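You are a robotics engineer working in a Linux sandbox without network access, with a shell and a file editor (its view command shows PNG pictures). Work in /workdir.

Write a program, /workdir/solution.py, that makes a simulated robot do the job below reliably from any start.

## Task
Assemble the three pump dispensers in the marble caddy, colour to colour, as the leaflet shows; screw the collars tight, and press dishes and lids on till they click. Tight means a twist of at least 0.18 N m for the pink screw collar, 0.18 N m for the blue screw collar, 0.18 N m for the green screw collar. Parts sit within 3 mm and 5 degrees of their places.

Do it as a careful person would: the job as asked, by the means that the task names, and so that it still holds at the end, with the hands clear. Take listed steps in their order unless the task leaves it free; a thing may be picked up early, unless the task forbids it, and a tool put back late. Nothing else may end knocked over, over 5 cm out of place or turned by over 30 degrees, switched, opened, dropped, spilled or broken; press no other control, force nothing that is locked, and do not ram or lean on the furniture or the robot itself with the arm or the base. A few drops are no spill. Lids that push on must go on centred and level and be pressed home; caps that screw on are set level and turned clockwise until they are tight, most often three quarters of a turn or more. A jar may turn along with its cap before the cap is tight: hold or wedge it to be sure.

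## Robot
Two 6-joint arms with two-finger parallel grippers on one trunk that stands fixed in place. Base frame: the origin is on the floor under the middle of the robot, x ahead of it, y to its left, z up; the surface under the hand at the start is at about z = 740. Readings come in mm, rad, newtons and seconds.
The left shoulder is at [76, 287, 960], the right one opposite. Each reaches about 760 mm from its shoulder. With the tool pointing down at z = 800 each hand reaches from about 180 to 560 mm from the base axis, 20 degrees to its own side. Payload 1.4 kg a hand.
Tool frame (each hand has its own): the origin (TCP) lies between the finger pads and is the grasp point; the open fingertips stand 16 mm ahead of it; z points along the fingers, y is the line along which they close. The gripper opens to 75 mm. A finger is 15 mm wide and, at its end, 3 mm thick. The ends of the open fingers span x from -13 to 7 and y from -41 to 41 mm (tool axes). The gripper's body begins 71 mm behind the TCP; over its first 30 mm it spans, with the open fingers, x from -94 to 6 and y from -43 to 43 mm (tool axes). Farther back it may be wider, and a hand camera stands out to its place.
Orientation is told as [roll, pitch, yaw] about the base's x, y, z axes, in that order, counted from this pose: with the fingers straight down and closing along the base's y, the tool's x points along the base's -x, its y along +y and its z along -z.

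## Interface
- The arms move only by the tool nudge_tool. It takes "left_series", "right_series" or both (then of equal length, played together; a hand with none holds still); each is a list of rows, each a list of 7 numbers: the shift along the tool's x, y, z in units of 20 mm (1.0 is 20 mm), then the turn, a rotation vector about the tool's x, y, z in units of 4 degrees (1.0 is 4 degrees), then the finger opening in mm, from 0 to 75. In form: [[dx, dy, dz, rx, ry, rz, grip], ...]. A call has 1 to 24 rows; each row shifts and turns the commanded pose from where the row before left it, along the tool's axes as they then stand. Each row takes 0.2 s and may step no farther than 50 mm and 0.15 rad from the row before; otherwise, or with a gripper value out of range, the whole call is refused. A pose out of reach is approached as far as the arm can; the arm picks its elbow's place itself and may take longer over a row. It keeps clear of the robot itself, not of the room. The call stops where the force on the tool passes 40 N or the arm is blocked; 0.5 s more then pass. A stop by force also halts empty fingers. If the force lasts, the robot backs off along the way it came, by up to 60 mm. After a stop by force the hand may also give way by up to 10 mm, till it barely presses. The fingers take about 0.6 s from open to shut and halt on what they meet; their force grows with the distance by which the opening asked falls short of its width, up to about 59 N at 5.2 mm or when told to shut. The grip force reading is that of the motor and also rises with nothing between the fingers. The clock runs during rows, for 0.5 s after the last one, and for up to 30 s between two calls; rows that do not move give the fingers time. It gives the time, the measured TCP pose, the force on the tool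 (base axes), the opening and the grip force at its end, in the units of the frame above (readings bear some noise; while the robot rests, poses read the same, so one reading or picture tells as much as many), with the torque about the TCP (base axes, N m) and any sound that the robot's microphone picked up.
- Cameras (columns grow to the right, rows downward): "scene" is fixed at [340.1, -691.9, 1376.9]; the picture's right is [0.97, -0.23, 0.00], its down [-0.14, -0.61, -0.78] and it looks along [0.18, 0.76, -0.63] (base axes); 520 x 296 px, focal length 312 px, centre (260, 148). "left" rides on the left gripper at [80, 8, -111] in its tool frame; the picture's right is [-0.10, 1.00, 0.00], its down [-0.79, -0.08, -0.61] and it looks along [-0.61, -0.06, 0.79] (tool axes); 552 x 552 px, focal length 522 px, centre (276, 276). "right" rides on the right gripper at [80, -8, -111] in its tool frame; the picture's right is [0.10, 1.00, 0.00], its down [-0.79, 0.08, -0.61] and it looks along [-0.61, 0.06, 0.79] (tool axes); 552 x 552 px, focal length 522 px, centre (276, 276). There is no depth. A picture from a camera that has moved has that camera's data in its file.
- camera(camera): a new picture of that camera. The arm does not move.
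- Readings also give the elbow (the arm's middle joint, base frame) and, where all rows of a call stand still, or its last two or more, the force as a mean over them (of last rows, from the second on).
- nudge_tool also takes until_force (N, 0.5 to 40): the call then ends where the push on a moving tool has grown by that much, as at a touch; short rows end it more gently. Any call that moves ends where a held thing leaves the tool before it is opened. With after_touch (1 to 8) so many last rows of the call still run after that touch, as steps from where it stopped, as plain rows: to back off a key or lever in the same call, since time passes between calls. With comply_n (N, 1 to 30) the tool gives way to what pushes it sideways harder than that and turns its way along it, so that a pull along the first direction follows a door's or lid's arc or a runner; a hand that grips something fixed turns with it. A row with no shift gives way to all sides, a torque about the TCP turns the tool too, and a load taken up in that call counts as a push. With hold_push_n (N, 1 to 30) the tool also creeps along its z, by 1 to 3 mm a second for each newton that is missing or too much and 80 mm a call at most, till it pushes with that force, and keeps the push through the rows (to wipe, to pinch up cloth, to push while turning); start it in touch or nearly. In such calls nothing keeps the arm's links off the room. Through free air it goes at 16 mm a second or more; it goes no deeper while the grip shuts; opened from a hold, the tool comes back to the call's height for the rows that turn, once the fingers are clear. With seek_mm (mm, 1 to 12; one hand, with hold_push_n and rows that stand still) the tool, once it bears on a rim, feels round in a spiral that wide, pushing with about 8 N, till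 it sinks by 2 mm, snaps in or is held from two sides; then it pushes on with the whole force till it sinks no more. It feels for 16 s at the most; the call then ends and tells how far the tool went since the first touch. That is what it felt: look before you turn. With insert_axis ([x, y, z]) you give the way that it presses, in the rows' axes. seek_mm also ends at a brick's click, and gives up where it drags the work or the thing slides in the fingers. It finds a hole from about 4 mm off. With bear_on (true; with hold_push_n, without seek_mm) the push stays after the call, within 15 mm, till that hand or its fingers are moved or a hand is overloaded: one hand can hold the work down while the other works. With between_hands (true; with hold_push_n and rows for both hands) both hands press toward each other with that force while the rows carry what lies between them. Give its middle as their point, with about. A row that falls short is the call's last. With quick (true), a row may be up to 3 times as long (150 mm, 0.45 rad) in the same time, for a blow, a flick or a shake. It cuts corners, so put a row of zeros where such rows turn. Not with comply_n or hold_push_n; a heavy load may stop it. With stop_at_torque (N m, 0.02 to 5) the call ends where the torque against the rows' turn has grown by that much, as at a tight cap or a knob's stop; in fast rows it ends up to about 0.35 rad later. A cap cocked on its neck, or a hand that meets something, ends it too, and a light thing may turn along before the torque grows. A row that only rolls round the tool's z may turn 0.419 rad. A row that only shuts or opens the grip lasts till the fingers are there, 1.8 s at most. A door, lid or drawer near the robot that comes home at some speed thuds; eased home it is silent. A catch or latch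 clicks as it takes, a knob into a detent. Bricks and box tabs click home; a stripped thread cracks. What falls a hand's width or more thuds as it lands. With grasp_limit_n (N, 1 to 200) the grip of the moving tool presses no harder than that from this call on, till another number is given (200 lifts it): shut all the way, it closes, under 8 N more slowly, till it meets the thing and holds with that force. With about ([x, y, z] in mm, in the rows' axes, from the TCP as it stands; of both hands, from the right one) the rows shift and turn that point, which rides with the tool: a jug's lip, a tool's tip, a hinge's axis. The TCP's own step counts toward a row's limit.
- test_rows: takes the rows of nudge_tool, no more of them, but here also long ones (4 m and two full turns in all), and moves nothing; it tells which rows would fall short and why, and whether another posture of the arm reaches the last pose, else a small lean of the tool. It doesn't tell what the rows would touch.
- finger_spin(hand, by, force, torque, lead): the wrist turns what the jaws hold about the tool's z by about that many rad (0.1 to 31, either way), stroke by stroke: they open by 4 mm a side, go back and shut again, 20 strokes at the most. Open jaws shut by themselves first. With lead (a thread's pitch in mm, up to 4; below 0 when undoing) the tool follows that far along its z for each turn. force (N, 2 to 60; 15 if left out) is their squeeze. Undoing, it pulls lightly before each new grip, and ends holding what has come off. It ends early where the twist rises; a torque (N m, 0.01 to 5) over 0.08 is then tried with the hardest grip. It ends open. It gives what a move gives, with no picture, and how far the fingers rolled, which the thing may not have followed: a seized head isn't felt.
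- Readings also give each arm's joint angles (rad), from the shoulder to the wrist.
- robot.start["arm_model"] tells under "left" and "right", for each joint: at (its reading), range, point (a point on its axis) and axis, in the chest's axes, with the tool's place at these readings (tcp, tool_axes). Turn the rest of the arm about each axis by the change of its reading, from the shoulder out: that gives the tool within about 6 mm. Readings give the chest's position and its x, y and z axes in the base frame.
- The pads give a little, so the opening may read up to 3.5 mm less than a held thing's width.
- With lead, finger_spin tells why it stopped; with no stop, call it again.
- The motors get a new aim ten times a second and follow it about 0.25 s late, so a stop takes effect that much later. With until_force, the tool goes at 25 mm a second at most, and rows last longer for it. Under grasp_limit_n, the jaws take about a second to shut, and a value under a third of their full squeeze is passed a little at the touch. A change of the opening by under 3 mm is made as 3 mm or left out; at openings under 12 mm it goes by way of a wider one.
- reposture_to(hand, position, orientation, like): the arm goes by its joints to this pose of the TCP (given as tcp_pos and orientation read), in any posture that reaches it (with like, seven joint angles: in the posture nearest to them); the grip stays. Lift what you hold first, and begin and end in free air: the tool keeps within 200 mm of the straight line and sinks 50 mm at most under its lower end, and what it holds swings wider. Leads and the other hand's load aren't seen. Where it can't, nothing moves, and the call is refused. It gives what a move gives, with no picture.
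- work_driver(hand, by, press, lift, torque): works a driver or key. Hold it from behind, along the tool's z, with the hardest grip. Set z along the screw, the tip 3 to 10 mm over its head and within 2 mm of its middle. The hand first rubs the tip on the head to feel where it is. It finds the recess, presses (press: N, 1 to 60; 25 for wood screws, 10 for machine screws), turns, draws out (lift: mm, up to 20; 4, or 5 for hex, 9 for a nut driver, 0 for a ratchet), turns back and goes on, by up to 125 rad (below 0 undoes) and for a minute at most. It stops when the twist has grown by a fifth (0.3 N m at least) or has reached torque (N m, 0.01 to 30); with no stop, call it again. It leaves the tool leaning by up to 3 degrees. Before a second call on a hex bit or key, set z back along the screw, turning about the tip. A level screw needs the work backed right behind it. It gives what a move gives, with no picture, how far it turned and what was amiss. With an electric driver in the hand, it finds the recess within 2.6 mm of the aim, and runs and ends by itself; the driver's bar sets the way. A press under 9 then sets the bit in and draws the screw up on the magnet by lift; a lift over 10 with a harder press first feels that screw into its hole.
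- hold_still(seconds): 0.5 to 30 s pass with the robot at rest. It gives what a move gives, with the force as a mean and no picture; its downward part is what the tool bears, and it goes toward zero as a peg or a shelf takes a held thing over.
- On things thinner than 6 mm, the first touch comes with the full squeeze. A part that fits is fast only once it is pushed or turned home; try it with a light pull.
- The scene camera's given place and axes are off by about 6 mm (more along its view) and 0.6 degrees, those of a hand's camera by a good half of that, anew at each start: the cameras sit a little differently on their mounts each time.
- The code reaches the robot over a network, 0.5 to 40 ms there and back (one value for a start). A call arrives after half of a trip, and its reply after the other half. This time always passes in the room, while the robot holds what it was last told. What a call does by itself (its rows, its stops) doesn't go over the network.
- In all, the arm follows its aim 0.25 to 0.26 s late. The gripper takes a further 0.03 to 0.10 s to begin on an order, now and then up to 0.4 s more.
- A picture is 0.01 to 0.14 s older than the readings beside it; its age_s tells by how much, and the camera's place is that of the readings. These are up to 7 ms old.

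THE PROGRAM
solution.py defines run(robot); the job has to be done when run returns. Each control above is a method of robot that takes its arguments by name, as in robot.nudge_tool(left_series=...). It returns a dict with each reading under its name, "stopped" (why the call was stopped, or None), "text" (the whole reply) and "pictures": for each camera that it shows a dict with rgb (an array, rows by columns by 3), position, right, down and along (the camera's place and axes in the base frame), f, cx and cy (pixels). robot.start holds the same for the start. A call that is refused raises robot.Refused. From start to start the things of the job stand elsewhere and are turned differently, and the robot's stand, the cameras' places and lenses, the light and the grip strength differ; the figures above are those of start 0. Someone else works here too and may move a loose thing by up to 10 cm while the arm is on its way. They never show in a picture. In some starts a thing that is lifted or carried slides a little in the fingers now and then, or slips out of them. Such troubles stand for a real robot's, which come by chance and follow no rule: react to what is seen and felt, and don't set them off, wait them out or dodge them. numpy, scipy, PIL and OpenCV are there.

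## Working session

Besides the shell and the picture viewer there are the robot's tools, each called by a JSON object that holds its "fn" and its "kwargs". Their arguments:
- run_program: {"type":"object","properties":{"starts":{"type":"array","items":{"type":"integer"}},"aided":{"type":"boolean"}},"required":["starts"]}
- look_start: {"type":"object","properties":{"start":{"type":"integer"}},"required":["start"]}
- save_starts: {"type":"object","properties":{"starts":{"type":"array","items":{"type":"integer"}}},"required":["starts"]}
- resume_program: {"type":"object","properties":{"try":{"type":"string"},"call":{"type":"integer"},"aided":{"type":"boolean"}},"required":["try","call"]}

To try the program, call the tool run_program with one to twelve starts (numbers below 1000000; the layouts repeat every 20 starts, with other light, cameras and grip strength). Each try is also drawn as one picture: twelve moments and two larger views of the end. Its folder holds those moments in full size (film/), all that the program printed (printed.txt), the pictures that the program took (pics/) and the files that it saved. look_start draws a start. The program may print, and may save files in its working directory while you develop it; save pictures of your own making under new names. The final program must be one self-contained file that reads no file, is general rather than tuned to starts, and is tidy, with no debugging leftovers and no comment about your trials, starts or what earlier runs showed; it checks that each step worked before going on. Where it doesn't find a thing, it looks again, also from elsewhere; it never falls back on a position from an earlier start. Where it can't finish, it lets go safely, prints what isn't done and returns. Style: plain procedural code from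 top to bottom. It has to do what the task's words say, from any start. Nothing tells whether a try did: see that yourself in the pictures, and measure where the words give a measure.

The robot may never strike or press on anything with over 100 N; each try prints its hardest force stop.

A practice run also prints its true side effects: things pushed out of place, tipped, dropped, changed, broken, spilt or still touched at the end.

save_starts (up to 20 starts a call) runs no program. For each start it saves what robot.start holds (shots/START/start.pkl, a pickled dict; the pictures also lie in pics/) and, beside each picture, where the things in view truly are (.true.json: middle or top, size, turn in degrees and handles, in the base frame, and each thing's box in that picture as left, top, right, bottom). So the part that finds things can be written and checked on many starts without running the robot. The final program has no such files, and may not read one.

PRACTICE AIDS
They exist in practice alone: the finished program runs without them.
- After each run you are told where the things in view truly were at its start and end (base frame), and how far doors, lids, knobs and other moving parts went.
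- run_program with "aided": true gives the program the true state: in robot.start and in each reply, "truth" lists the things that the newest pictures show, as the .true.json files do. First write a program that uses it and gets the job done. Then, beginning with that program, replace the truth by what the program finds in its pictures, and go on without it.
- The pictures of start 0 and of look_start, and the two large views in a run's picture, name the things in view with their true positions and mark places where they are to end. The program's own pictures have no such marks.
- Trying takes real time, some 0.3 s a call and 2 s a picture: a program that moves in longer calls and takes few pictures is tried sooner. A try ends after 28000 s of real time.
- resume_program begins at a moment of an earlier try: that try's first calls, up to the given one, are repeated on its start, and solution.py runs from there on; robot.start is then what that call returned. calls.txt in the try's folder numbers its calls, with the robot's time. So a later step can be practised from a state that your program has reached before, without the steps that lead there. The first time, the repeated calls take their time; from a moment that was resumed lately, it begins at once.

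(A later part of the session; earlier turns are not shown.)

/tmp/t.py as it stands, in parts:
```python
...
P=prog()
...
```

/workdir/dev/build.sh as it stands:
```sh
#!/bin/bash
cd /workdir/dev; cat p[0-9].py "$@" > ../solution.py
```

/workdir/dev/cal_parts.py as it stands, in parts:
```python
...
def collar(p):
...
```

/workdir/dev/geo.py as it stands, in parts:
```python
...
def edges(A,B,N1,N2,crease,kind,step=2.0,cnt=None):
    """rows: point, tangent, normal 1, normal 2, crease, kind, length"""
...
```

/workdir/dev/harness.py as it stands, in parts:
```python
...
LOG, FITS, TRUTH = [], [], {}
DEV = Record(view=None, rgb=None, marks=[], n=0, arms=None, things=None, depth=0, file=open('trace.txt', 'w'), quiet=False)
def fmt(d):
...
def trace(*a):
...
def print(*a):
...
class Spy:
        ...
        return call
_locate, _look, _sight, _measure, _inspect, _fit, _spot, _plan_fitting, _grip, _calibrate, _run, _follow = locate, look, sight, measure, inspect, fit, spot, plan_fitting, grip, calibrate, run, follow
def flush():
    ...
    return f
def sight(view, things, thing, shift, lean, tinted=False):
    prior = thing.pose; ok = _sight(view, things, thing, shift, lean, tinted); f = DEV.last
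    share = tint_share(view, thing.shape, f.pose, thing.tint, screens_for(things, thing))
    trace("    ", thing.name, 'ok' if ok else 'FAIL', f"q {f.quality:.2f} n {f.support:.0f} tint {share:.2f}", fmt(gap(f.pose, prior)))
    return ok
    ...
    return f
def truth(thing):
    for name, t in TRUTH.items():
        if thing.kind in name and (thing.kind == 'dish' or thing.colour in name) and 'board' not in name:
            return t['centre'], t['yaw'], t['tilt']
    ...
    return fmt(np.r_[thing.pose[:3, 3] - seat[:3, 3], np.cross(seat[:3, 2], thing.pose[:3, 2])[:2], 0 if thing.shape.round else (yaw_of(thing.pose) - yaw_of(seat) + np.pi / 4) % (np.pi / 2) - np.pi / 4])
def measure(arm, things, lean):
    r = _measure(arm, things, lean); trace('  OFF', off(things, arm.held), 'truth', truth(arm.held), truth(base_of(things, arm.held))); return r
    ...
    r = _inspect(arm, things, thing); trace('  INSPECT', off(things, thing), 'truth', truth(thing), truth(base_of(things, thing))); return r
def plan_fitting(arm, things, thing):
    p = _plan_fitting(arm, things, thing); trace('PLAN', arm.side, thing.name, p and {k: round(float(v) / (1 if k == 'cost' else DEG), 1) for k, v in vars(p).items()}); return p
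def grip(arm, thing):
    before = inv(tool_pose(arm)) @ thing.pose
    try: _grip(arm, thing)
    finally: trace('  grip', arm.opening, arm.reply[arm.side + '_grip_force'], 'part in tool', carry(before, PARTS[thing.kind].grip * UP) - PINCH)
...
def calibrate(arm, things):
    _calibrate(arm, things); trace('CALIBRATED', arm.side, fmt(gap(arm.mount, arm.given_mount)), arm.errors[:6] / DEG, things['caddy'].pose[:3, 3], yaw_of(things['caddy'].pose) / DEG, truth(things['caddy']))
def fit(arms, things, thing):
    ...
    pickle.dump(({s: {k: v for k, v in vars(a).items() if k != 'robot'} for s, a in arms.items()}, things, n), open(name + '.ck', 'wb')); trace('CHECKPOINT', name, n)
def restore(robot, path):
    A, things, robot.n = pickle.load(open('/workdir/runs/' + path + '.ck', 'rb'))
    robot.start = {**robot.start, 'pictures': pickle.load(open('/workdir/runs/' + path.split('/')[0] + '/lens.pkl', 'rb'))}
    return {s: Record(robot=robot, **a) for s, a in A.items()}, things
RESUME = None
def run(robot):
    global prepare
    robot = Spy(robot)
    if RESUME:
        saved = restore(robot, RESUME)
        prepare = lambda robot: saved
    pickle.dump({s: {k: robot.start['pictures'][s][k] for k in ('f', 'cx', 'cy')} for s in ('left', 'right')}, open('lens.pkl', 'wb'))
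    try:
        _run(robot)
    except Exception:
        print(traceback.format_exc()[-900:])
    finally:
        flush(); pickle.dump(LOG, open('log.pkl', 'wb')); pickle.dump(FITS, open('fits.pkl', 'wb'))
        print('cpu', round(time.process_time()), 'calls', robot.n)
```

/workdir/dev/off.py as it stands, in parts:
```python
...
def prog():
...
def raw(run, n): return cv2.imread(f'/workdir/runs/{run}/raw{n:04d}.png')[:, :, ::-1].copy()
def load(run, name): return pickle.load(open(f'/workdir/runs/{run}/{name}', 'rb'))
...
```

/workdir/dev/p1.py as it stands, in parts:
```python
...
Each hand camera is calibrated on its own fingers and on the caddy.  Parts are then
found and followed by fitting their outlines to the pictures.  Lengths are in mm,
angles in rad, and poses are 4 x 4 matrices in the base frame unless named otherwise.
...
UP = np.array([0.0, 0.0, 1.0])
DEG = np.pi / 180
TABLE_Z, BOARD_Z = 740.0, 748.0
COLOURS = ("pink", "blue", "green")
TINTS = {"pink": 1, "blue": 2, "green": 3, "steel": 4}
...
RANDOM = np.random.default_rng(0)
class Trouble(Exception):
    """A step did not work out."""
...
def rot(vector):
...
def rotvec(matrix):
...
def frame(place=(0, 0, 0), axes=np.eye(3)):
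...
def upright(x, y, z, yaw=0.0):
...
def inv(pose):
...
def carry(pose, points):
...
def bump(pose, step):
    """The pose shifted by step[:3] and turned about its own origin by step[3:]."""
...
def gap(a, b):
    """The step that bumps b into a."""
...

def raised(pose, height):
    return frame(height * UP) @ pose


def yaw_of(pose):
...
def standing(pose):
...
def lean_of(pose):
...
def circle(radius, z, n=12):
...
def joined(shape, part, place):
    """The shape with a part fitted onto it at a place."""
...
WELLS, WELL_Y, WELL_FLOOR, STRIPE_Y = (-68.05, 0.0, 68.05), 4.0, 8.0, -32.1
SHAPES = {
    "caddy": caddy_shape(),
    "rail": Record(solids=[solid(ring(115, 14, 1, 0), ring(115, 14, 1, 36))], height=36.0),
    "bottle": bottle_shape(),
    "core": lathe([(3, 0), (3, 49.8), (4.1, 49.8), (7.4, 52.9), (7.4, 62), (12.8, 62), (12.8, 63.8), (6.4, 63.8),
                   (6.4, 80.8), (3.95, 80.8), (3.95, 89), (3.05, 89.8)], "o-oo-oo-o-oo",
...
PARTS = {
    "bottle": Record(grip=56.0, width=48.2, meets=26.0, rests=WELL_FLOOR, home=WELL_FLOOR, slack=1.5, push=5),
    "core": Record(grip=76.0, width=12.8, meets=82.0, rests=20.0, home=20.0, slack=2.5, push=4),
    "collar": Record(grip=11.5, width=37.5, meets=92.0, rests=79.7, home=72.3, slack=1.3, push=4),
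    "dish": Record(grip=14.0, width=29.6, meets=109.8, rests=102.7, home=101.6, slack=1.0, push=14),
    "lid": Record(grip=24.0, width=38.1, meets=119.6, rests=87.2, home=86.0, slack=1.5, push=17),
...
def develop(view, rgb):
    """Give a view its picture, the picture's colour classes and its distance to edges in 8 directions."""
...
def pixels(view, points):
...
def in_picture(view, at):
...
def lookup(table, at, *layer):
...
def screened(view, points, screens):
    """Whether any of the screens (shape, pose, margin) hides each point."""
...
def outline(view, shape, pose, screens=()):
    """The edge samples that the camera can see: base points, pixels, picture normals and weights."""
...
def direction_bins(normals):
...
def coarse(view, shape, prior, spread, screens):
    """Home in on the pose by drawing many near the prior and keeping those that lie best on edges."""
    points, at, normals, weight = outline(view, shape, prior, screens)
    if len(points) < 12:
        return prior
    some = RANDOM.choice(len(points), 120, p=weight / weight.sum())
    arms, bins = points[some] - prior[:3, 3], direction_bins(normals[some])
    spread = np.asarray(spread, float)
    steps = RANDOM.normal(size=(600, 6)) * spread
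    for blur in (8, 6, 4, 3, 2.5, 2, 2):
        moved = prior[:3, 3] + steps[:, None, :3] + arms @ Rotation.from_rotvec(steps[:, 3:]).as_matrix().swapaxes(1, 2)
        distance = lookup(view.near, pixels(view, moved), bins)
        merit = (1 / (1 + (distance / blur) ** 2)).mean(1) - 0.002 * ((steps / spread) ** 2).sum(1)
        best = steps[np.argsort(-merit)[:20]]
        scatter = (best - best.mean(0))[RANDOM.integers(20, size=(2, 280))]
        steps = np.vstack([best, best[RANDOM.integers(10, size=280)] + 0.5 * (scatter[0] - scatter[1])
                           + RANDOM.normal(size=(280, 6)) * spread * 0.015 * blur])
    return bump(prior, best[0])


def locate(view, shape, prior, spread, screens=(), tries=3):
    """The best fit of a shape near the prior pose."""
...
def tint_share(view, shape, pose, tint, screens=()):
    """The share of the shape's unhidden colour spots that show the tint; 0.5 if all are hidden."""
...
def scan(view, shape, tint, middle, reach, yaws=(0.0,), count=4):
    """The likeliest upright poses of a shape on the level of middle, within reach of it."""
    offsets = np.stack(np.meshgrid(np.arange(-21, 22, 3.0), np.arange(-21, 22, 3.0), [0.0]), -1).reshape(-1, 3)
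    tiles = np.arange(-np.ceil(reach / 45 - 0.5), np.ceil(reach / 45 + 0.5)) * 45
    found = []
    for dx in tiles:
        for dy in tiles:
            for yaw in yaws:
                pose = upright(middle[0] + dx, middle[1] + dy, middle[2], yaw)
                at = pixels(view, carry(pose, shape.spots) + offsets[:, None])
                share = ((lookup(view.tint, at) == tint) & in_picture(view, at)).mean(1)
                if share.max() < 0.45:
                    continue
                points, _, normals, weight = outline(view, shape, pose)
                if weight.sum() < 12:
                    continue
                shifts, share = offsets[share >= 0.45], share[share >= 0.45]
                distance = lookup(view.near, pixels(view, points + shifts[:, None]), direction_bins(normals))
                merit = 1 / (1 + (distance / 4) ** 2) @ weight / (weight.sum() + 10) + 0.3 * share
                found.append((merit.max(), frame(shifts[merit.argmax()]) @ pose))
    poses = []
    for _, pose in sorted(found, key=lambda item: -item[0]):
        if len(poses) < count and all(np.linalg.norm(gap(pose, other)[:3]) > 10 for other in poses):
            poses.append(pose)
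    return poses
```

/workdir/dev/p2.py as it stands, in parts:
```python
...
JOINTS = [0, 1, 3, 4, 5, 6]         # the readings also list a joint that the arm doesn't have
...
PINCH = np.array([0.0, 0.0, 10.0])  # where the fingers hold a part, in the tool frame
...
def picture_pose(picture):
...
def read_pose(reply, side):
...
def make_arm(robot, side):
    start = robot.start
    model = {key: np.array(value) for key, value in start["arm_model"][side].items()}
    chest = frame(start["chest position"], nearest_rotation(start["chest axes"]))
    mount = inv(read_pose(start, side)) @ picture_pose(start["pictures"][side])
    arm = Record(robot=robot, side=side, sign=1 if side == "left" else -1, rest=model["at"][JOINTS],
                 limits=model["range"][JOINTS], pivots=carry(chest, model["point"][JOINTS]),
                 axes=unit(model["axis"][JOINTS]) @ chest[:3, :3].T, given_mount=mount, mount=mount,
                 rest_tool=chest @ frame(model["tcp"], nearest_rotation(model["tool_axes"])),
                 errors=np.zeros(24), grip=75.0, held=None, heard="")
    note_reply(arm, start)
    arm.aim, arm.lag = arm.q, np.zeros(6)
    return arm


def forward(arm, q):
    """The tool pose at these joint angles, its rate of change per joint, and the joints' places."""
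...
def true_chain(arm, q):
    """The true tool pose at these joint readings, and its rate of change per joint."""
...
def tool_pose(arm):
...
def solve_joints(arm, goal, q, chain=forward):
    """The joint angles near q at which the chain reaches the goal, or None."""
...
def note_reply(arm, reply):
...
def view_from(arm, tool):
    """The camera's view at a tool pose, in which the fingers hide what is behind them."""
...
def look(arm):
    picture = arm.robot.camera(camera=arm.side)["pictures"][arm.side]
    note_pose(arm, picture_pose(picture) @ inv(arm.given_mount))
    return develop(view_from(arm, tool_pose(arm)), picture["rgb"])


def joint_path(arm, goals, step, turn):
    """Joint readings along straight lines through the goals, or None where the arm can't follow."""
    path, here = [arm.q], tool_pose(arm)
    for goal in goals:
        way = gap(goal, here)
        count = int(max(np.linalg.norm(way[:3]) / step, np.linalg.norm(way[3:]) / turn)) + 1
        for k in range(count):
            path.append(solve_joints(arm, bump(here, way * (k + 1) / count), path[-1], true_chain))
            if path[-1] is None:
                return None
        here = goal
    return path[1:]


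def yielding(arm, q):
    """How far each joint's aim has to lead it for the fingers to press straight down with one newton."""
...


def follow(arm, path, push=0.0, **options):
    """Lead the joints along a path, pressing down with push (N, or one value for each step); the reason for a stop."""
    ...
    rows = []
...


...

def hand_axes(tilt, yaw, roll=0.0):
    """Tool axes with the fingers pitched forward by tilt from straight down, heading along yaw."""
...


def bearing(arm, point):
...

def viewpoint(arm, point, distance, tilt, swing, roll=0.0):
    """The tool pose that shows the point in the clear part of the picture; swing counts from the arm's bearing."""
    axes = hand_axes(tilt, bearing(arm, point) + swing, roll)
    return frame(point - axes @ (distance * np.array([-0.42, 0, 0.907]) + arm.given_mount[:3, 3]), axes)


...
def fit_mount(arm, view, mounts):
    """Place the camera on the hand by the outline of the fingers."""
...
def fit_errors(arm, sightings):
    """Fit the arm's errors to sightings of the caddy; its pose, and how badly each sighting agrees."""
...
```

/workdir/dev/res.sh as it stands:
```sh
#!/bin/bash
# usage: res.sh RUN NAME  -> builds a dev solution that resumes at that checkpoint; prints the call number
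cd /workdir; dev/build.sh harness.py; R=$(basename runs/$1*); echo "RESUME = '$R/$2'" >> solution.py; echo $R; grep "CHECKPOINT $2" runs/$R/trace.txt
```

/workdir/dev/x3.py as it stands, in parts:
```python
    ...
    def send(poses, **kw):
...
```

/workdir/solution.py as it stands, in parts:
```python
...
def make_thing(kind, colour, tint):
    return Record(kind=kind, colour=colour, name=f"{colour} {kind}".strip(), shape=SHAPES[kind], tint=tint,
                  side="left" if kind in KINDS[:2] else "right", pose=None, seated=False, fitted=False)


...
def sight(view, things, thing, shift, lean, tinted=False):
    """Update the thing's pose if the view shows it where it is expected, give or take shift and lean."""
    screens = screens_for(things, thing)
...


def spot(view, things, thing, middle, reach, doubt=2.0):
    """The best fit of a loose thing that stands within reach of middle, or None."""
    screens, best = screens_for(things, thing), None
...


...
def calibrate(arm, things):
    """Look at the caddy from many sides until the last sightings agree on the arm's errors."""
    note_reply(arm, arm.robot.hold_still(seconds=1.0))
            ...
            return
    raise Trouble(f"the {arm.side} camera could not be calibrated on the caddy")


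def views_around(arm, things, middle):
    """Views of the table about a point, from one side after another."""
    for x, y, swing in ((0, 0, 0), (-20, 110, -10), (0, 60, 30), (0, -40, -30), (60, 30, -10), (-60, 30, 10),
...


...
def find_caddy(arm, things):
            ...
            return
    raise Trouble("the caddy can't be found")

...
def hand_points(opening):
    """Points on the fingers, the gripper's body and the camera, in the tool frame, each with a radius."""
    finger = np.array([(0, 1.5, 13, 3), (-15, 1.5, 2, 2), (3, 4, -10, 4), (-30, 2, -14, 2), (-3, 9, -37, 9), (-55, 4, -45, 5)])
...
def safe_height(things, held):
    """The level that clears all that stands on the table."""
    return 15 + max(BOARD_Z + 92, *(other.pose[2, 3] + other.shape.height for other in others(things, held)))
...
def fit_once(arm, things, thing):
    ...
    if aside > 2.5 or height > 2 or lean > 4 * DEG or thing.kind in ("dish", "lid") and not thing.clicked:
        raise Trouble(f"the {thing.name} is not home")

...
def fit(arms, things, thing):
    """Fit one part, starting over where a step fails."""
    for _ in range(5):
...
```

View /tmp/a.png

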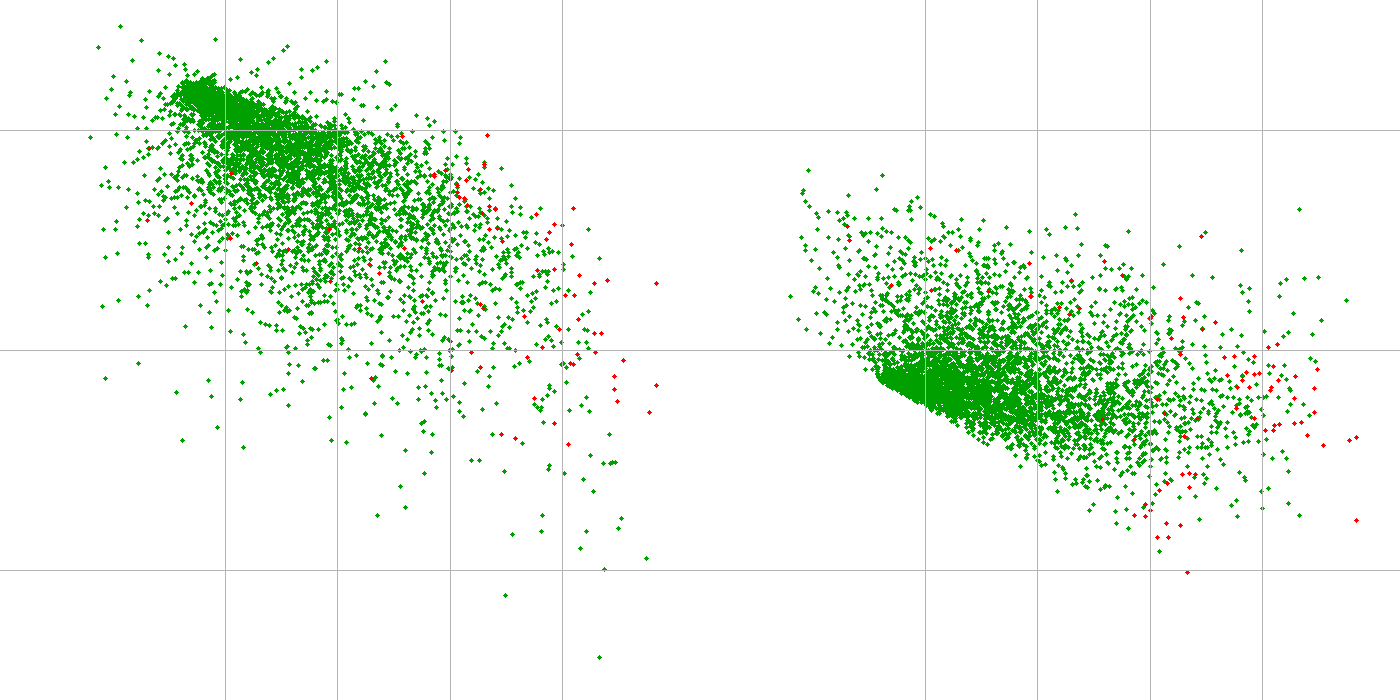

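```bash
cd /workdir; cat >> /tmp/t.py <<'E'
import pickle
S=pickle.load(open('/workdir/shots/1/start.pkl','rb'))
arm=P.make_arm(P.Record(start=S),'left')
def feat(q):
    T,_,piv=P.forward(arm,q); cam=P.carry(T,(83,0,-115))
    return [*cam, np.linalg.norm((cam-piv[0])[:2]), np.linalg.norm(cam[:2]), *T[:3,3], *piv[4]]
fo=np.array([feat(q) for q in ok]); fb=np.array([feat(q) for q in bad])
im=np.full((700,1400,3),255,np.uint8)
for Q,c in ((fo,(0,160,0)),(fb,(255,0,0))):
    for f in Q:
        cv2.circle(im,(int(600-f[1]),int(600-f[0])),2,c,-1)
        cv2.circle(im,(800+int(f[3]),int(1200-f[2])),2,c,-1)
for v in range(0,600,100):
    cv2.line(im,(600-v,0),(600-v,700),(180,180,180),1); cv2.line(im,(0,600-v),(1400,600-v),(180,180,180),1);cv2.line(im,(800+v,0),(800+v,700),(180,180,180),1)
cv2.imwrite('/tmp/a.png',im[:,:,::-1])
print(np.c_[bad,fb[:,:5]][fb[:,3]>130])
E
./py /tmp/t.py | tail -45
```

```text
[[  1.21   0.31   2.33  -0.13   2.17   0.67 126.8   19.4  836.49 288.44 128.27]
 [  0.51   0.03   2.78  -0.02   0.97  -0.95 222.21 274.23 822.49 164.24 352.96]
 [  0.79  -0.18   2.77  -0.06   1.9    0.45 133.75 174.44 862.9  145.61 219.81]
 [  1.15   0.12   2.65  -0.4    2.02   0.5  120.04  86.04 832.41 222.23 147.69]
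 [  0.09  -0.17   2.77   0.48   1.42  -1.17 181.11 397.5  896.36 155.48 436.81]
 [  0.92  -0.43   2.88  -0.05   2.19   0.57 121.81 175.22 861.65 139.25 213.4 ]
 [ -0.88  -0.33   2.84   0.07   1.09  -0.64 105.69 423.62 863.1  131.79 436.6 ]
 [  1.01  -0.03   2.73  -0.33   1.62   0.17 134.16 146.45 850.16 170.52 198.61]
 [  1.19   0.19   2.3    0.46   2.23   1.26  97.21  30.62 867.66 271.94 101.92]
 [  0.98   0.19   2.34   0.35   2.3    1.14 160.56  58.2  856.91 261.88 170.78]
 [  0.98  -0.03   2.67   0.15   2.43   1.08 139.54 119.51 838.53 197.24 183.72]
 [  1.16   0.3    1.93   0.67   1.33  -0.75 235.01  76.65 948.69 283.75 247.2 ]
 [  0.58   0.4    2.4    0.46   1.04  -1.81 329.58 220.87 808.82 280.95 396.74]
 [  0.74   0.01   2.76  -0.43   0.86  -0.57 222.78 175.27 829.95 205.07 283.46]
 [  0.39  -0.1    2.71   0.5    1.34  -1.4  241.57 344.38 887.56 186.91 420.66]
 [  1.14  -0.34   2.78   0.25   2.25   0.91  78.48 149.72 868.19 151.42 169.04]
 [  0.75  -0.14   2.71   0.01   2.14   0.68 155.62 154.79 860.06 173.86 219.49]
 [  0.6   -0.17   2.7    0.36   2.14   1.04 144.83 163.24 868.35 160.93 218.23]
 [  1.05   0.15   2.5   -0.1    1.85   0.45 130.01  99.81 853.97 212.07 163.9 ]
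 [ -0.11  -0.37   2.77   0.64   1.79   1.15 166.04 209.3  911.05 139.54 267.16]
 [  0.58   0.52   2.61  -0.38   0.51  -1.12 265.95 177.35 740.78 239.7  319.66]
 [ -0.03  -0.31   2.73   0.57   1.83   1.   163.24 213.1  907.1  134.94 268.44]
 [  1.1    0.46   2.01   0.51   1.46  -0.6  233.73 103.62 892.64 262.19 255.67]
 [ -0.28  -0.12   2.82  -0.01   1.13  -0.73 169.41 387.48 843.27 140.09 422.9 ]
 [  1.12   0.5    1.83   0.92   2.51   1.7  188.38 -37.98 859.92 361.54 192.17]
 [  1.02   0.16   2.32   0.39   1.54  -0.11 159.87 159.96 908.83 172.   226.16]
 [  1.22   0.39   2.23   0.55   2.11   1.62  82.53  -5.54 837.39 306.37  82.71]
 [  0.99   0.05   2.55  -0.01   1.88   0.52 128.2  114.84 865.66 197.33 172.11]
 [  0.11  -0.17   2.72   0.53   1.74   1.23 174.88 176.97 903.38 168.32 248.8 ]
 [  0.8   -0.12   2.67  -0.03   2.27   0.73 173.2  138.09 859.8  197.56 221.51]
 [  1.1    0.27   2.14   0.46   2.54   1.23 178.06  10.05 867.74 313.06 178.35]
 [ -1.     0.34   2.44   0.22   1.55  -0.13 124.39 429.43 859.13 144.57 447.09]
 [ -1.01   0.23   2.57   0.21   1.29  -1.12  77.61 507.39 845.37 208.13 513.29]
 [ -0.48  -0.41   2.94  -0.29   1.1   -0.35 175.54 377.13 855.46 138.92 415.99]
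 [  0.86  -0.03   2.69  -0.22   1.2   -0.18 170.92 173.79 855.12 168.02 243.75]
 [  1.04   0.15   2.57   0.19   1.94   1.    83.9  101.37 849.49 200.06 131.59]
 [  0.41  -0.34   2.79   0.34   2.2    0.93 153.71 202.26 868.31 135.4  254.04]
 [  1.07   0.24   2.24   0.31   2.5    1.13 178.65  24.51 856.72 299.96 180.32]
 [ -1.22   0.09   2.62   0.49   0.62  -1.62  97.45 494.25 818.1  197.82 503.76]
 [  1.09   0.45   2.07   0.39   1.64   0.31 139.02  73.89 880.86 239.52 157.44]
 [  1.13   0.27   2.01   0.8    1.39  -1.27 281.36  89.95 951.03 305.16 295.39]
 [ -1.2   -0.11   2.73   0.37   0.83  -1.32  66.2  472.88 842.59 172.99 477.49]
 [  1.3    0.56   1.83   0.59   2.14   1.27  85.52 -71.54 859.4  372.41 111.5 ]
 [  0.93  -0.02   2.57  -0.08   2.26   0.67 173.13 102.16 864.59 227.9  201.02]
 [  0.93   0.14   2.5    0.04   1.22  -0.56 213.37 171.28 857.   200.23 273.61]]
```

View /tmp/a.png

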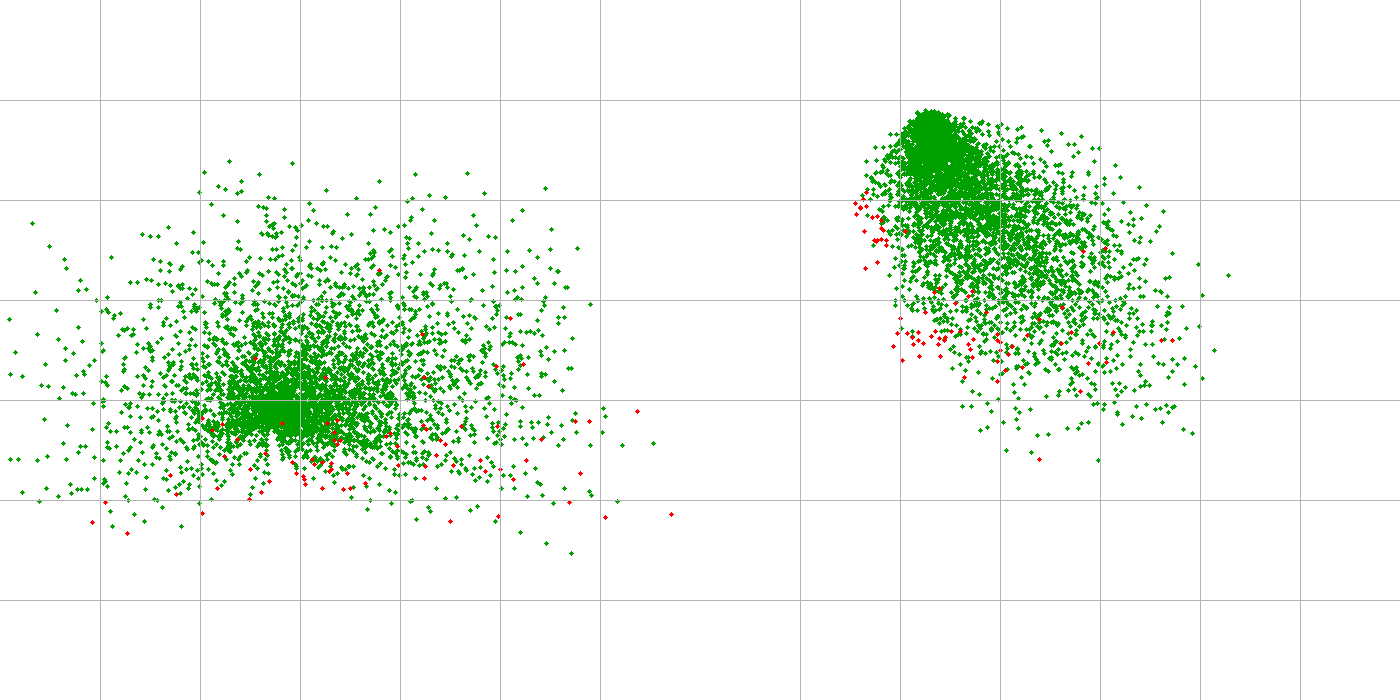

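```bash
cd /workdir; cat > /tmp/t.py <<'E'
from off import *
P=prog()
for run in ('020_start1','020_start6','020_start12','020_start2'):
    F=load(run,'fits.pkl'); lens=load(run,'lens.pkl'); L={r['n']:kw for _,kw,r in load(run,'log.pkl')}
    acc={}
    for n,shape,vp,prior,spread,screens,pose,q in F:
        if q<0.85 or not hasattr(shape,'radius'): continue
        side=L[n]['camera']; ln=lens[side]
        kind={118:'caddy',14.8:'dish'}.get(shape.radius)
        if not kind or (kind=='caddy' and n>70): continue
        v=P.Record(pose=vp,f=ln['f'],centre=np.array([ln['cx'],ln['cy']])-.5,screens=screens)
        pts=np.array([(x,y,26) for x in (-102,-34,34,102) for y in range(-30,31,10)],float) if kind=='caddy' else shape.spots
        pts=P.carry(pose,pts); at=P.pixels(v,pts); ok=P.in_picture(v,at)&~P.screened(v,pts,())
        im=cv2.GaussianBlur(raw(run,n),(0,0),1.1).astype(float); at=at[ok].round().astype(int)
        acc.setdefault((side,kind),[]).append(im[at[:,1],at[:,0]])
    for k,v in acc.items():
        c=np.vstack(v); r=c/c[:,1:2]
        print(run,k,len(v),np.median(c,0),np.median(r,0),np.percentile(r,10,0),np.percentile(r,90,0))
E
./py /tmp/t.py; ls shots | tr '\n' ' '
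```

```text
020_start1 ('right', 'caddy') 7 [178. 159. 137.] [1.12 1.   0.87] [1.11 1.   0.86] [1.12 1.   0.87]
020_start1 ('right', 'dish') 30 [113. 103.  89.] [1.1  1.   0.86] [1.03 1.   0.84] [1.12 1.   0.93]
020_start1 ('left', 'caddy') 7 [194. 185. 172.] [1.05 1.   0.93] [1.04 1.   0.92] [1.06 1.   0.94]
020_start6 ('right', 'caddy') 6 [163. 161. 155.] [1.01 1.   0.96] [0.99 1.   0.95] [1.02 1.   0.99]
020_start6 ('right', 'dish') 26 [83.  85.  80.5] [0.99 1.   0.96] [0.98 1.   0.93] [1.   1.   0.99]
020_start6 ('left', 'caddy') 11 [208. 195. 180.] [1.06 1.   0.93] [1.05 1.   0.89] [1.07 1.   0.95]
020_start12 ('right', 'caddy') 8 [124. 121. 116.] [1.03 1.   0.97] [1.02 1.   0.95] [1.04 1.   0.98]
020_start12 ('right', 'dish') 1 [81.  80.5 79. ] [1.01 1.   0.99] [1.   1.   0.96] [1.02 1.   1.01]
020_start12 ('left', 'caddy') 8 [174. 166. 156.] [1.05 1.   0.93] [1.04 1.   0.92] [1.06 1.   0.95]
020_start2 ('right', 'caddy') 13 [158. 157. 148.] [1.   1.   0.94] [1.   1.   0.92] [1.02 1.   0.97]
0 1 10 11 12 13 14 15 16 17 18 19 2 3 4 5 6 7 8 9 
```

```bash
cd /workdir/runs; grep -B1 "CHECKPOINT" 020_start6/trace.txt | grep -v "^--" | cut -c1-130 | paste - - | awk '{print}' | cut -c1-190; grep -A14 ">>> the pink bottle is not" 020_start6/trace.txt | cut -c1-140;  grep -B12 ">>> the pink bottle is not" 020_start6/trace.txt | cut -c1-140
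```

```text
     spot blue core (np.float64(0.8), 45, array([386.93, 451.62, 749.81]), 0) 0.4s	CHECKPOINT bottle_green 48
  INSPECT [0.2 0.2 -0.2 | 0.5 -0.2 0.7] truth ([487.0, -28.0, 789.0], -90.0, 0) ([483.0, 40.0, 753.0], -90.0, 0)	CHECKPOINT bottle_blue 68
  INSPECT [-0.0 -0.1 0.2 | -0.3 -0.5 0.3] truth ([487.0, 41.0, 789.0], 180.0, 0) ([483.0, 40.0, 753.0], -90.0, 0)	CHECKPOINT bottle_pink 88
  INSPECT [0.1 -0.1 0.3 | -0.4 -0.2 0.1] truth ([487.0, 108.0, 789.0], 180.0, 0) ([483.0, 40.0, 753.0], -90.0, 0)	CHECKPOINT core_green 121
  INSPECT [0.2 -0.3 -0.1 | 0.3 0.4 0.0] truth ([487.0, -28.0, 813.0], -139.0, 0) ([487.0, -27.0, 789.0], -90.0, 0)	CHECKPOINT core_blue 151
  INSPECT [0.1 0.1 -0.6 | 0.4 0.2 0.0] truth ([486.0, 41.0, 813.0], -144.0, 0) ([487.0, 41.0, 789.0], -180.0, 0)	CHECKPOINT core_pink 175
  INSPECT [-0.1 0.2 -0.5 | 0.0 0.1 0.0] truth ([487.0, 109.0, 813.0], -112.0, 0) ([487.0, 109.0, 789.0], -180.0, 0)	CHECKPOINT collar_pink 198
  INSPECT [0.1 -0.0 0.1 | -0.2 0.4 0.0] truth ([487.0, 108.0, 831.0], -158.0, 0) ([487.0, 108.0, 789.0], 179.0, 0)	CHECKPOINT collar_blue 309
  INSPECT [0.3 0.1 -0.1 | -0.1 0.3 0.0] truth ([487.0, 40.0, 831.0], -148.0, 0) ([487.0, 40.0, 789.0], 179.0, 0)	CHECKPOINT collar_green 411
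  INSPECT [0.3 0.2 -0.1 | -0.2 0.4 0.0] truth ([487.0, -28.0, 831.0], -63.0, 0) ([487.0, -28.0, 789.0], -89.0, 0)	CHECKPOINT dish_pink 512
  INSPECT [-1.5 -1.2 1.0 | 0.5 -0.6 0.0] truth ([443.0, -327.0, 757.0], -90.0, 0) ([487.0, 108.0, 789.0], 179.0, 0)	CHECKPOINT dish_blue 539
  INSPECT [-1.1 -0.6 0.9 | 0.4 -0.4 0.0] truth ([443.0, -327.0, 757.0], -90.0, 0) ([487.0, 40.0, 789.0], 180.0, 0)	CHECKPOINT dish_green 568
  INSPECT [-1.3 -0.7 0.9 | 0.0 0.3 0.0] truth ([487.0, -28.0, 859.0], -54.0, 0) ([487.0, -28.0, 789.0], -90.0, 0)	CHECKPOINT lid_pink 595
  INSPECT [-0.6 -0.6 0.7 | 0.6 -0.4 0.0] truth ([487.0, 108.0, 854.0], -43.0, 0) ([487.0, 108.0, 789.0], 179.0, 0)	CHECKPOINT lid_blue 633
  INSPECT [-0.6 -0.3 0.2 | 0.0 -0.2 0.0] truth ([487.0, 40.0, 854.0], -66.0, 0) ([487.0, 40.0, 789.0], -180.0, 0)	CHECKPOINT lid_green 660
>>> the pink bottle is not where it was; trying again
 #93 t=140 tool [406.95 356.21 946.48] open 70.3
     spot pink bottle (np.float64(0.85), 147, array([440.94, 456.07, 749.54]), 0) 1.0s
     spot pink core (np.float64(0.85), 25, array([390.77, 300.5 , 750.48]), 0) 0.4s
     spot blue core (np.float64(0.84), 33, array([387.49, 450.67, 750.67]), 0) 0.1s
     spot green core (np.float64(0.93), 33, array([389.08, 375.5 , 750.21]), 0) 0.0s
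PLAN left pink bottle {'cost': 11.0, 'tilt': 20.0, 'swing': 0.0, 'pick_yaw': 0.1, 'place_yaw': -89.2}
 #95 t=145 tool [440.12 455.54 871.99] open 70.3
     pink bottle ok q 0.81 n 115 tint 1.00 [-0.1 1.1 0.3 | 0.2 0.0 -0.3]
 #97 t=148 tool [436.97 455.95 836.7 ] open 70.3
     pink bottle ok q 0.73 n 117 tint 1.00 [0.3 0.6 -0.2 | 0.5 -0.3 0.5]
 #99 t=150 tool [436.89 457.01 812.32] open 70.3
     pink bottle ok q 0.80 n 122 tint 1.00 [0.0 0.1 0.1 | 0.6 -0.3 0.2]
 #101 t=152 tool [438.88 459.05 818.19] open 70.3
     pink bottle ok q 0.82 n 126 tint 1.00 [-0.0 -0.1 -0.1 | 0.6 -0.3 0.1]
 #85 t=128 tool [491.51  51.27 812.06] open 47.5
     blue bottle ok q 0.90 n 149 tint 0.75 [0.1 -0.1 0.1 | -0.3 0.0 0.2]
     caddy ok q 1.00 n 138 tint 1.00 [0.2 0.5 -0.0 | 0.1 0.0 0.0]
  OFF [-0.1 0.1 0.4 | -0.3 -0.4 0.3] truth ([487.0, 40.0, 789.0], -180.0, 0) ([483.0, 40.0, 753.0], -90.0, 0)
 #88 t=131 tool [489.99  51.94 825.47] open 61.4
     caddy ok q 0.98 n 97 tint 1.00 [0.2 0.1 0.1 | -0.1 0.3 0.0]
     blue bottle ok q 0.82 n 152 tint 0.75 [-0.0 -0.1 -0.2 | -0.3 -0.5 -0.1]
  INSPECT [-0.0 -0.1 0.2 | -0.3 -0.5 0.3] truth ([487.0, 41.0, 789.0], 180.0, 0) ([483.0, 40.0, 753.0], -90.0, 0)
CHECKPOINT bottle_pink 88
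PLAN left pink bottle {'cost': 8.3, 'tilt': 25.0, 'swing': 0.0, 'pick_yaw': 1.3, 'place_yaw': -89.2}
 #90 t=136 tool [495.53 378.98 871.14] open 70.3
     pink bottle FAIL q 0.06 n 11 tint 0.00 [-0.3 0.3 -0.1 | -0.0 -0.0 -0.3]
>>> the pink bottle is not where it was; trying again
```

```bash
cd /workdir/dev; mkdir -p old/v2; cp p[1-6].py harness.py old/v2/; ../py - <<'E'
import re
s=open('p2.py').read()
s=s.replace('''                 limits=model["range"][JOINTS], pivots''','''                 limits=model["range"][JOINTS] + (0.03, -0.03), pivots''')
s=s.replace('''errors=np.zeros(24), grip=75.0, held=None, heard="")''','''errors=np.zeros(24), white=np.ones(3), grip=75.0, held=None, heard="")''')
s=s.replace('''    return develop(view_from(arm, tool_pose(arm)), picture["rgb"])''','''    return develop(view_from(arm, tool_pose(arm)), picture["rgb"] / arm.white)''')
a=s.index('def joint_path'); b=s.index('def yielding')
s=s[:a]+'''def leeway(arm, q):
    """How far the joints are from their ends, from a stretched elbow, and from folding the hand onto the body."""
    folded = min(2.9 - 0.55 * q[3], 2.6) - 2.5 * max(q[0] - 0.9, 0)
    return min((q - arm.limits[:, 0]).min(), (arm.limits[:, 1] - q).min(), q[2] - 0.5, folded - q[2])


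def posture(arm, tool):
    """The joint readings for a tool pose that the arm reaches with ease, or None."""
    if np.linalg.norm(tool[:3, 3] - arm.pivots[1]) > 760:
        return None
    seed = np.array([-arm.sign * bearing(arm, tool[:3, 3]), 0.6, 1.4, 0.5, 1.57, 0])
    q = solve_joints(arm, tool, seed)
    q = None if q is None else solve_joints(arm, tool, q, true_chain)
    return q if q is not None and leeway(arm, q) > 0.02 else None


def joint_path(arm, q, goals, step=30.0):
    """Joint readings along straight lines from q through the goals, or None where the arm can't follow."""
    path, here = [q], true_chain(arm, q)[0]
    for goal in goals:
        way = gap(goal, here)
        count = int(max(np.linalg.norm(way[:3]) / step, np.linalg.norm(way[3:]) / 0.12)) + 1
        for k in range(count):
            path.append(solve_joints(arm, bump(here, way * (k + 1) / count), path[-1], true_chain))
            if path[-1] is None:
                return None
        here = goal
    return path[1:]


'''+s[b:]
a=s.index('def follow'); b=s.index('def hand_axes')
s=s[:a]+'''def send(arm, rows, **options):
    """Run rows on the arm; why they ended early, or None."""
    try:
        note_reply(arm, arm.robot.nudge_tool(**{arm.side + "_series": rows}, **options))
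    except arm.robot.Refused as refusal:
        return str(refusal)
    return arm.reply["stopped"] or ("out of reach" if "out of reach" in arm.reply["text"] else None)


def follow(arm, path, push=0.0, **options):
    """Lead the joints along a path, pressing down with push (N, or one value for each step); the reason for a stop."""
    pushes = np.broadcast_to(push, len(path))
    aims = [arm.aim] + [q + arm.lag + force * yielding(arm, q) for q, force in zip(path, pushes)]
    rows = []
    for a, b in zip(aims, aims[1:]):
        way = gap(forward(arm, b)[0], forward(arm, a)[0])
        count = int(max(np.linalg.norm(way[:3]) / 45, np.linalg.norm(way[3:]) / 0.14, np.abs(b - a)[:4].max() / 0.12)) + 1
        poses = [forward(arm, q)[0] for q in np.linspace(a, b, count + 1)]
        steps = [inv(start) @ end for start, end in zip(poses, poses[1:])]
        rows += [[*(s[:3, 3] / 20).tolist(), *(rotvec(s[:3, :3]) / (4 * DEG)).tolist(), float(arm.grip)] for s in steps]
    for k in range(0, len(rows), 24):
        stop = send(arm, rows[k:k + 24], **options)
        if stop:
            arm.aim = arm.q
            return stop
    arm.aim = aims[-1]
    return None


def checked(arm, path):
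    """The path with a pause at its end."""
    if path is None:
        raise Trouble(f"the {arm.side} hand can't reach that far")
    return path + path[-1:]


def glide(arm, path):
    """Lead the joints through free air, and learn how far they trail their aims."""
    stop = follow(arm, checked(arm, path))
    if stop or distance(true_chain(arm, path[-1])[0], tool_pose(arm)) > 25:
        raise Trouble(f"the {arm.side} hand did not get through ({stop or 'held back'})")
    arm.lag = arm.aim - arm.q


def move(arm, *goals, step=30.0):
    glide(arm, joint_path(arm, arm.q, goals, step))


'''+s[b:]
s=s.replace("def viewpoint(arm, point, distance, tilt","def viewpoint(arm, point, away, tilt").replace("axes @ (distance * np.array","axes @ (away * np.array")
s+='''

def fit_white(arm, view, caddy):
    """Take the marble of the caddy as the camera's white."""
    points = carry(caddy, [(x, y, 26) for x in (-102, -34, 34, 102) for y in (-20, 0, 20)])
    at = pixels(view, points)
    at = at[in_picture(view, at) & ~screened(view, points, ())]
    if len(at) > 4:
        colour = np.median([lookup(view.image[..., k], at) for k in range(3)], axis=1)
        arm.white = arm.white * colour / colour[1]
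'''
open('p2.py','w').write(s)
s=open('p1.py').read()
s=s.replace('''def raised(pose, height):''','''def distance(a, b):
    return np.linalg.norm(a[:3, 3] - b[:3, 3])


def raised(pose, height):''')
s=s.replace('''        distance = lookup(view.near, pixels(view, moved), bins)
        merit = (1 / (1 + (distance / blur) ** 2))''','''        misses = lookup(view.near, pixels(view, moved), bins)
        merit = (1 / (1 + (misses / blur) ** 2))''')
s=s.replace('''                distance = lookup(view.near, pixels(view, points + shifts[:, None]), direction_bins(normals))
                merit = 1 / (1 + (distance / 4) ** 2)''','''                misses = lookup(view.near, pixels(view, points + shifts[:, None]), direction_bins(normals))
                merit = 1 / (1 + (misses / 4) ** 2)''')
s=s.replace("all(np.linalg.norm(gap(pose, other)[:3]) > 10 for other in poses)","all(distance(pose, other) > 10 for other in poses)")
open('p1.py','w').write(s)
E
cat > p3.py <<'E'


# ---------------------------------------------------------------- things
# A part is loose, held, or seated on its base, and fast once it is clicked or screwed home.
# Once it is fitted for good, its shape becomes part of its bottle's and it has no pose of its own.

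KINDS = ("bottle", "core", "collar", "dish", "lid")


def make_thing(kind, colour, tint):
    return Record(kind=kind, colour=colour, name=f"{colour} {kind}".strip(), shape=SHAPES[kind], tint=tint, pose=None,
                  side="left" if kind in KINDS[:2] else "right", seated=False, fast=False, fitted=False, failures=0)


def make_things():
    things = {(kind, colour): make_thing(kind, colour, TINTS["steel" if kind == "dish" else colour])
              for kind in KINDS for colour in COLOURS}
    things["caddy"] = make_thing("caddy", "", np.repeat([TINTS[colour] for colour in COLOURS], 3))
    things["rail"] = make_thing("rail", "", None)
    return things


def others(things, *spared):
    return [other for other in things.values() if other.pose is not None and not any(other is thing for thing in spared)]


def base_of(things, thing):
    return things["caddy"] if thing.kind == "bottle" else things["bottle", thing.colour]


def home_of(thing):
    """Where the part belongs, in its base's frame."""
    x, y = (WELLS[COLOURS.index(thing.colour)], WELL_Y) if thing.kind == "bottle" else (0, 0)
    return np.array([x, y, PARTS[thing.kind].home])


def seat_of(things, thing):
    return base_of(things, thing).pose @ frame(home_of(thing))


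def offset_of(things, thing):
    """How far the part is beside its seat, how far above it, and how much it leans on it."""
    pose = inv(seat_of(things, thing)) @ thing.pose
    return np.linalg.norm(pose[:2, 3]), pose[2, 3], lean_of(pose)


def fitted_bottles(things):
    return [things["bottle", colour] for colour in COLOURS if things["bottle", colour].fitted]


def stand_of(things):
    """The caddy and the bottles that are fitted in it, as one thing."""
    stand = Record(**vars(things["caddy"]))
    for bottle in fitted_bottles(things):
        stand.shape = joined(stand.shape, bottle.shape, home_of(bottle))
    return stand


def place_stand(things, pose):
    things["caddy"].pose = pose
    for bottle in fitted_bottles(things):
        bottle.pose = seat_of(things, bottle)


# ---------------------------------------------------------------- routes

def hand_points(opening):
    """Points on the fingers, the gripper's body and the camera, in the tool frame, each with a radius."""
    finger = np.array([(0, 1.5, 13, 3), (-15, 1.5, 2, 2), (3, 4, -10, 4), (-30, 2, -14, 2), (-3, 9, -37, 9), (-55, 4, -45, 5)])
    fingers = [finger * (1, side, 1, 1) + (0, side * opening / 2, 0, 0) for side in (-1, 1)]
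    body = [(x, y, -91, 20) for x in (-14, -44, -74) for y in (-40, 0, 40)]
    return np.vstack([*fingers, body, [(45, 0, -120, 12), (83, 0, -115, 22)]])


def safe_height(things, held):
    """The level that clears all that stands on the table."""
    return 15 + max([BOARD_Z + 92] + [other.pose[2, 3] + other.shape.height for other in others(things, held)])


def cleared(arm, things, tool):
    """The tool pose, raised until the hand and what it holds pass over everything."""
    hand = hand_points(arm.opening)
    lowest = (carry(tool, hand[:, :3])[:, 2] - hand[:, 3]).min()
    if arm.held is not None:
        rims = [circle(arm.held.shape.radius, z, 2) for z in (0, arm.held.shape.height)]
        lowest = min(lowest, carry(tool @ arm.hold, rims)[..., 2].min())
    return raised(tool, max(0, safe_height(things, arm.held) - lowest))


def route(arm, things, goal):
    """Joint readings for the way straight up, over everything and straight down to the goal, or None."""
    top, here = posture(arm, cleared(arm, things, goal)), tool_pose(arm)
    clear = cleared(arm, things, here)
    up = joint_path(arm, arm.q, [clear]) if distance(clear, here) > 3 else [arm.q]
    if top is None or up is None or posture(arm, goal) is None:
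        return None
    over = [solve_joints(arm, cleared(arm, things, true_chain(arm, q)[0]), q, true_chain)
            for q in np.linspace(up[-1], top, int(np.abs(top - up[-1]).max() / 0.08) + 2)]
    down = joint_path(arm, top, [goal], 20.0)
    return None if down is None or any(q is None for q in over) else up + over + [top] + down


def travel(arm, things, goal):
    glide(arm, route(arm, things, goal))


def rise(arm, things):
    move(arm, cleared(arm, things, tool_pose(arm)), step=10)


def park(arm, things):
    """Take the hand to its own side, out of the way."""
    rest = frame((300, arm.sign * 330, 985), hand_axes(15 * DEG, 0))
    if distance(rest, tool_pose(arm)) > 40:
        travel(arm, things, rest)


# ---------------------------------------------------------------- finding things

LEVELS = {"caddy": (TABLE_Z,), "core": (BOARD_Z + 2,)}
HEADINGS = {"caddy": np.arange(-130, -49, 4) * DEG, "bottle": np.arange(0, 90, 15) * DEG}
SEARCH = ((0, 0, 0), (-20, 110, -10), (0, 60, 30), (0, -40, -30), (60, 30, -10), (-60, 30, 10),
          (0, -130, 0), (-90, -80, -15), (90, -80, 15))             # ahead, outward, degrees of swing


def screens_of(obstacles):
    return [(other.shape, other.pose, 0.3) for other in obstacles]


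def sight(view, obstacles, thing, shift, lean):
    """Update the thing's pose if the view shows it where it is expected, give or take shift and lean."""
    spread = (shift, shift, shift, lean, lean, 0.001 if thing.shape.round else 0.01 * (1 + shift))
    fit = locate(view, thing.shape, thing.pose, spread, screens_of(obstacles))
    if fit.quality < 0.6 or fit.support < 20:
        return False
    thing.pose = fit.pose
    return True


def has_tint(view, things, thing):
    return tint_share(view, thing.shape, thing.pose, thing.tint, screens_of(others(things, thing))) >= 0.5


def sight_base(view, things, thing, lean=0.02):
    """Update the poses of the caddy and its bottles, and last that of the part's own base, if the view shows them."""
    stand, base = stand_of(things), base_of(things, thing)
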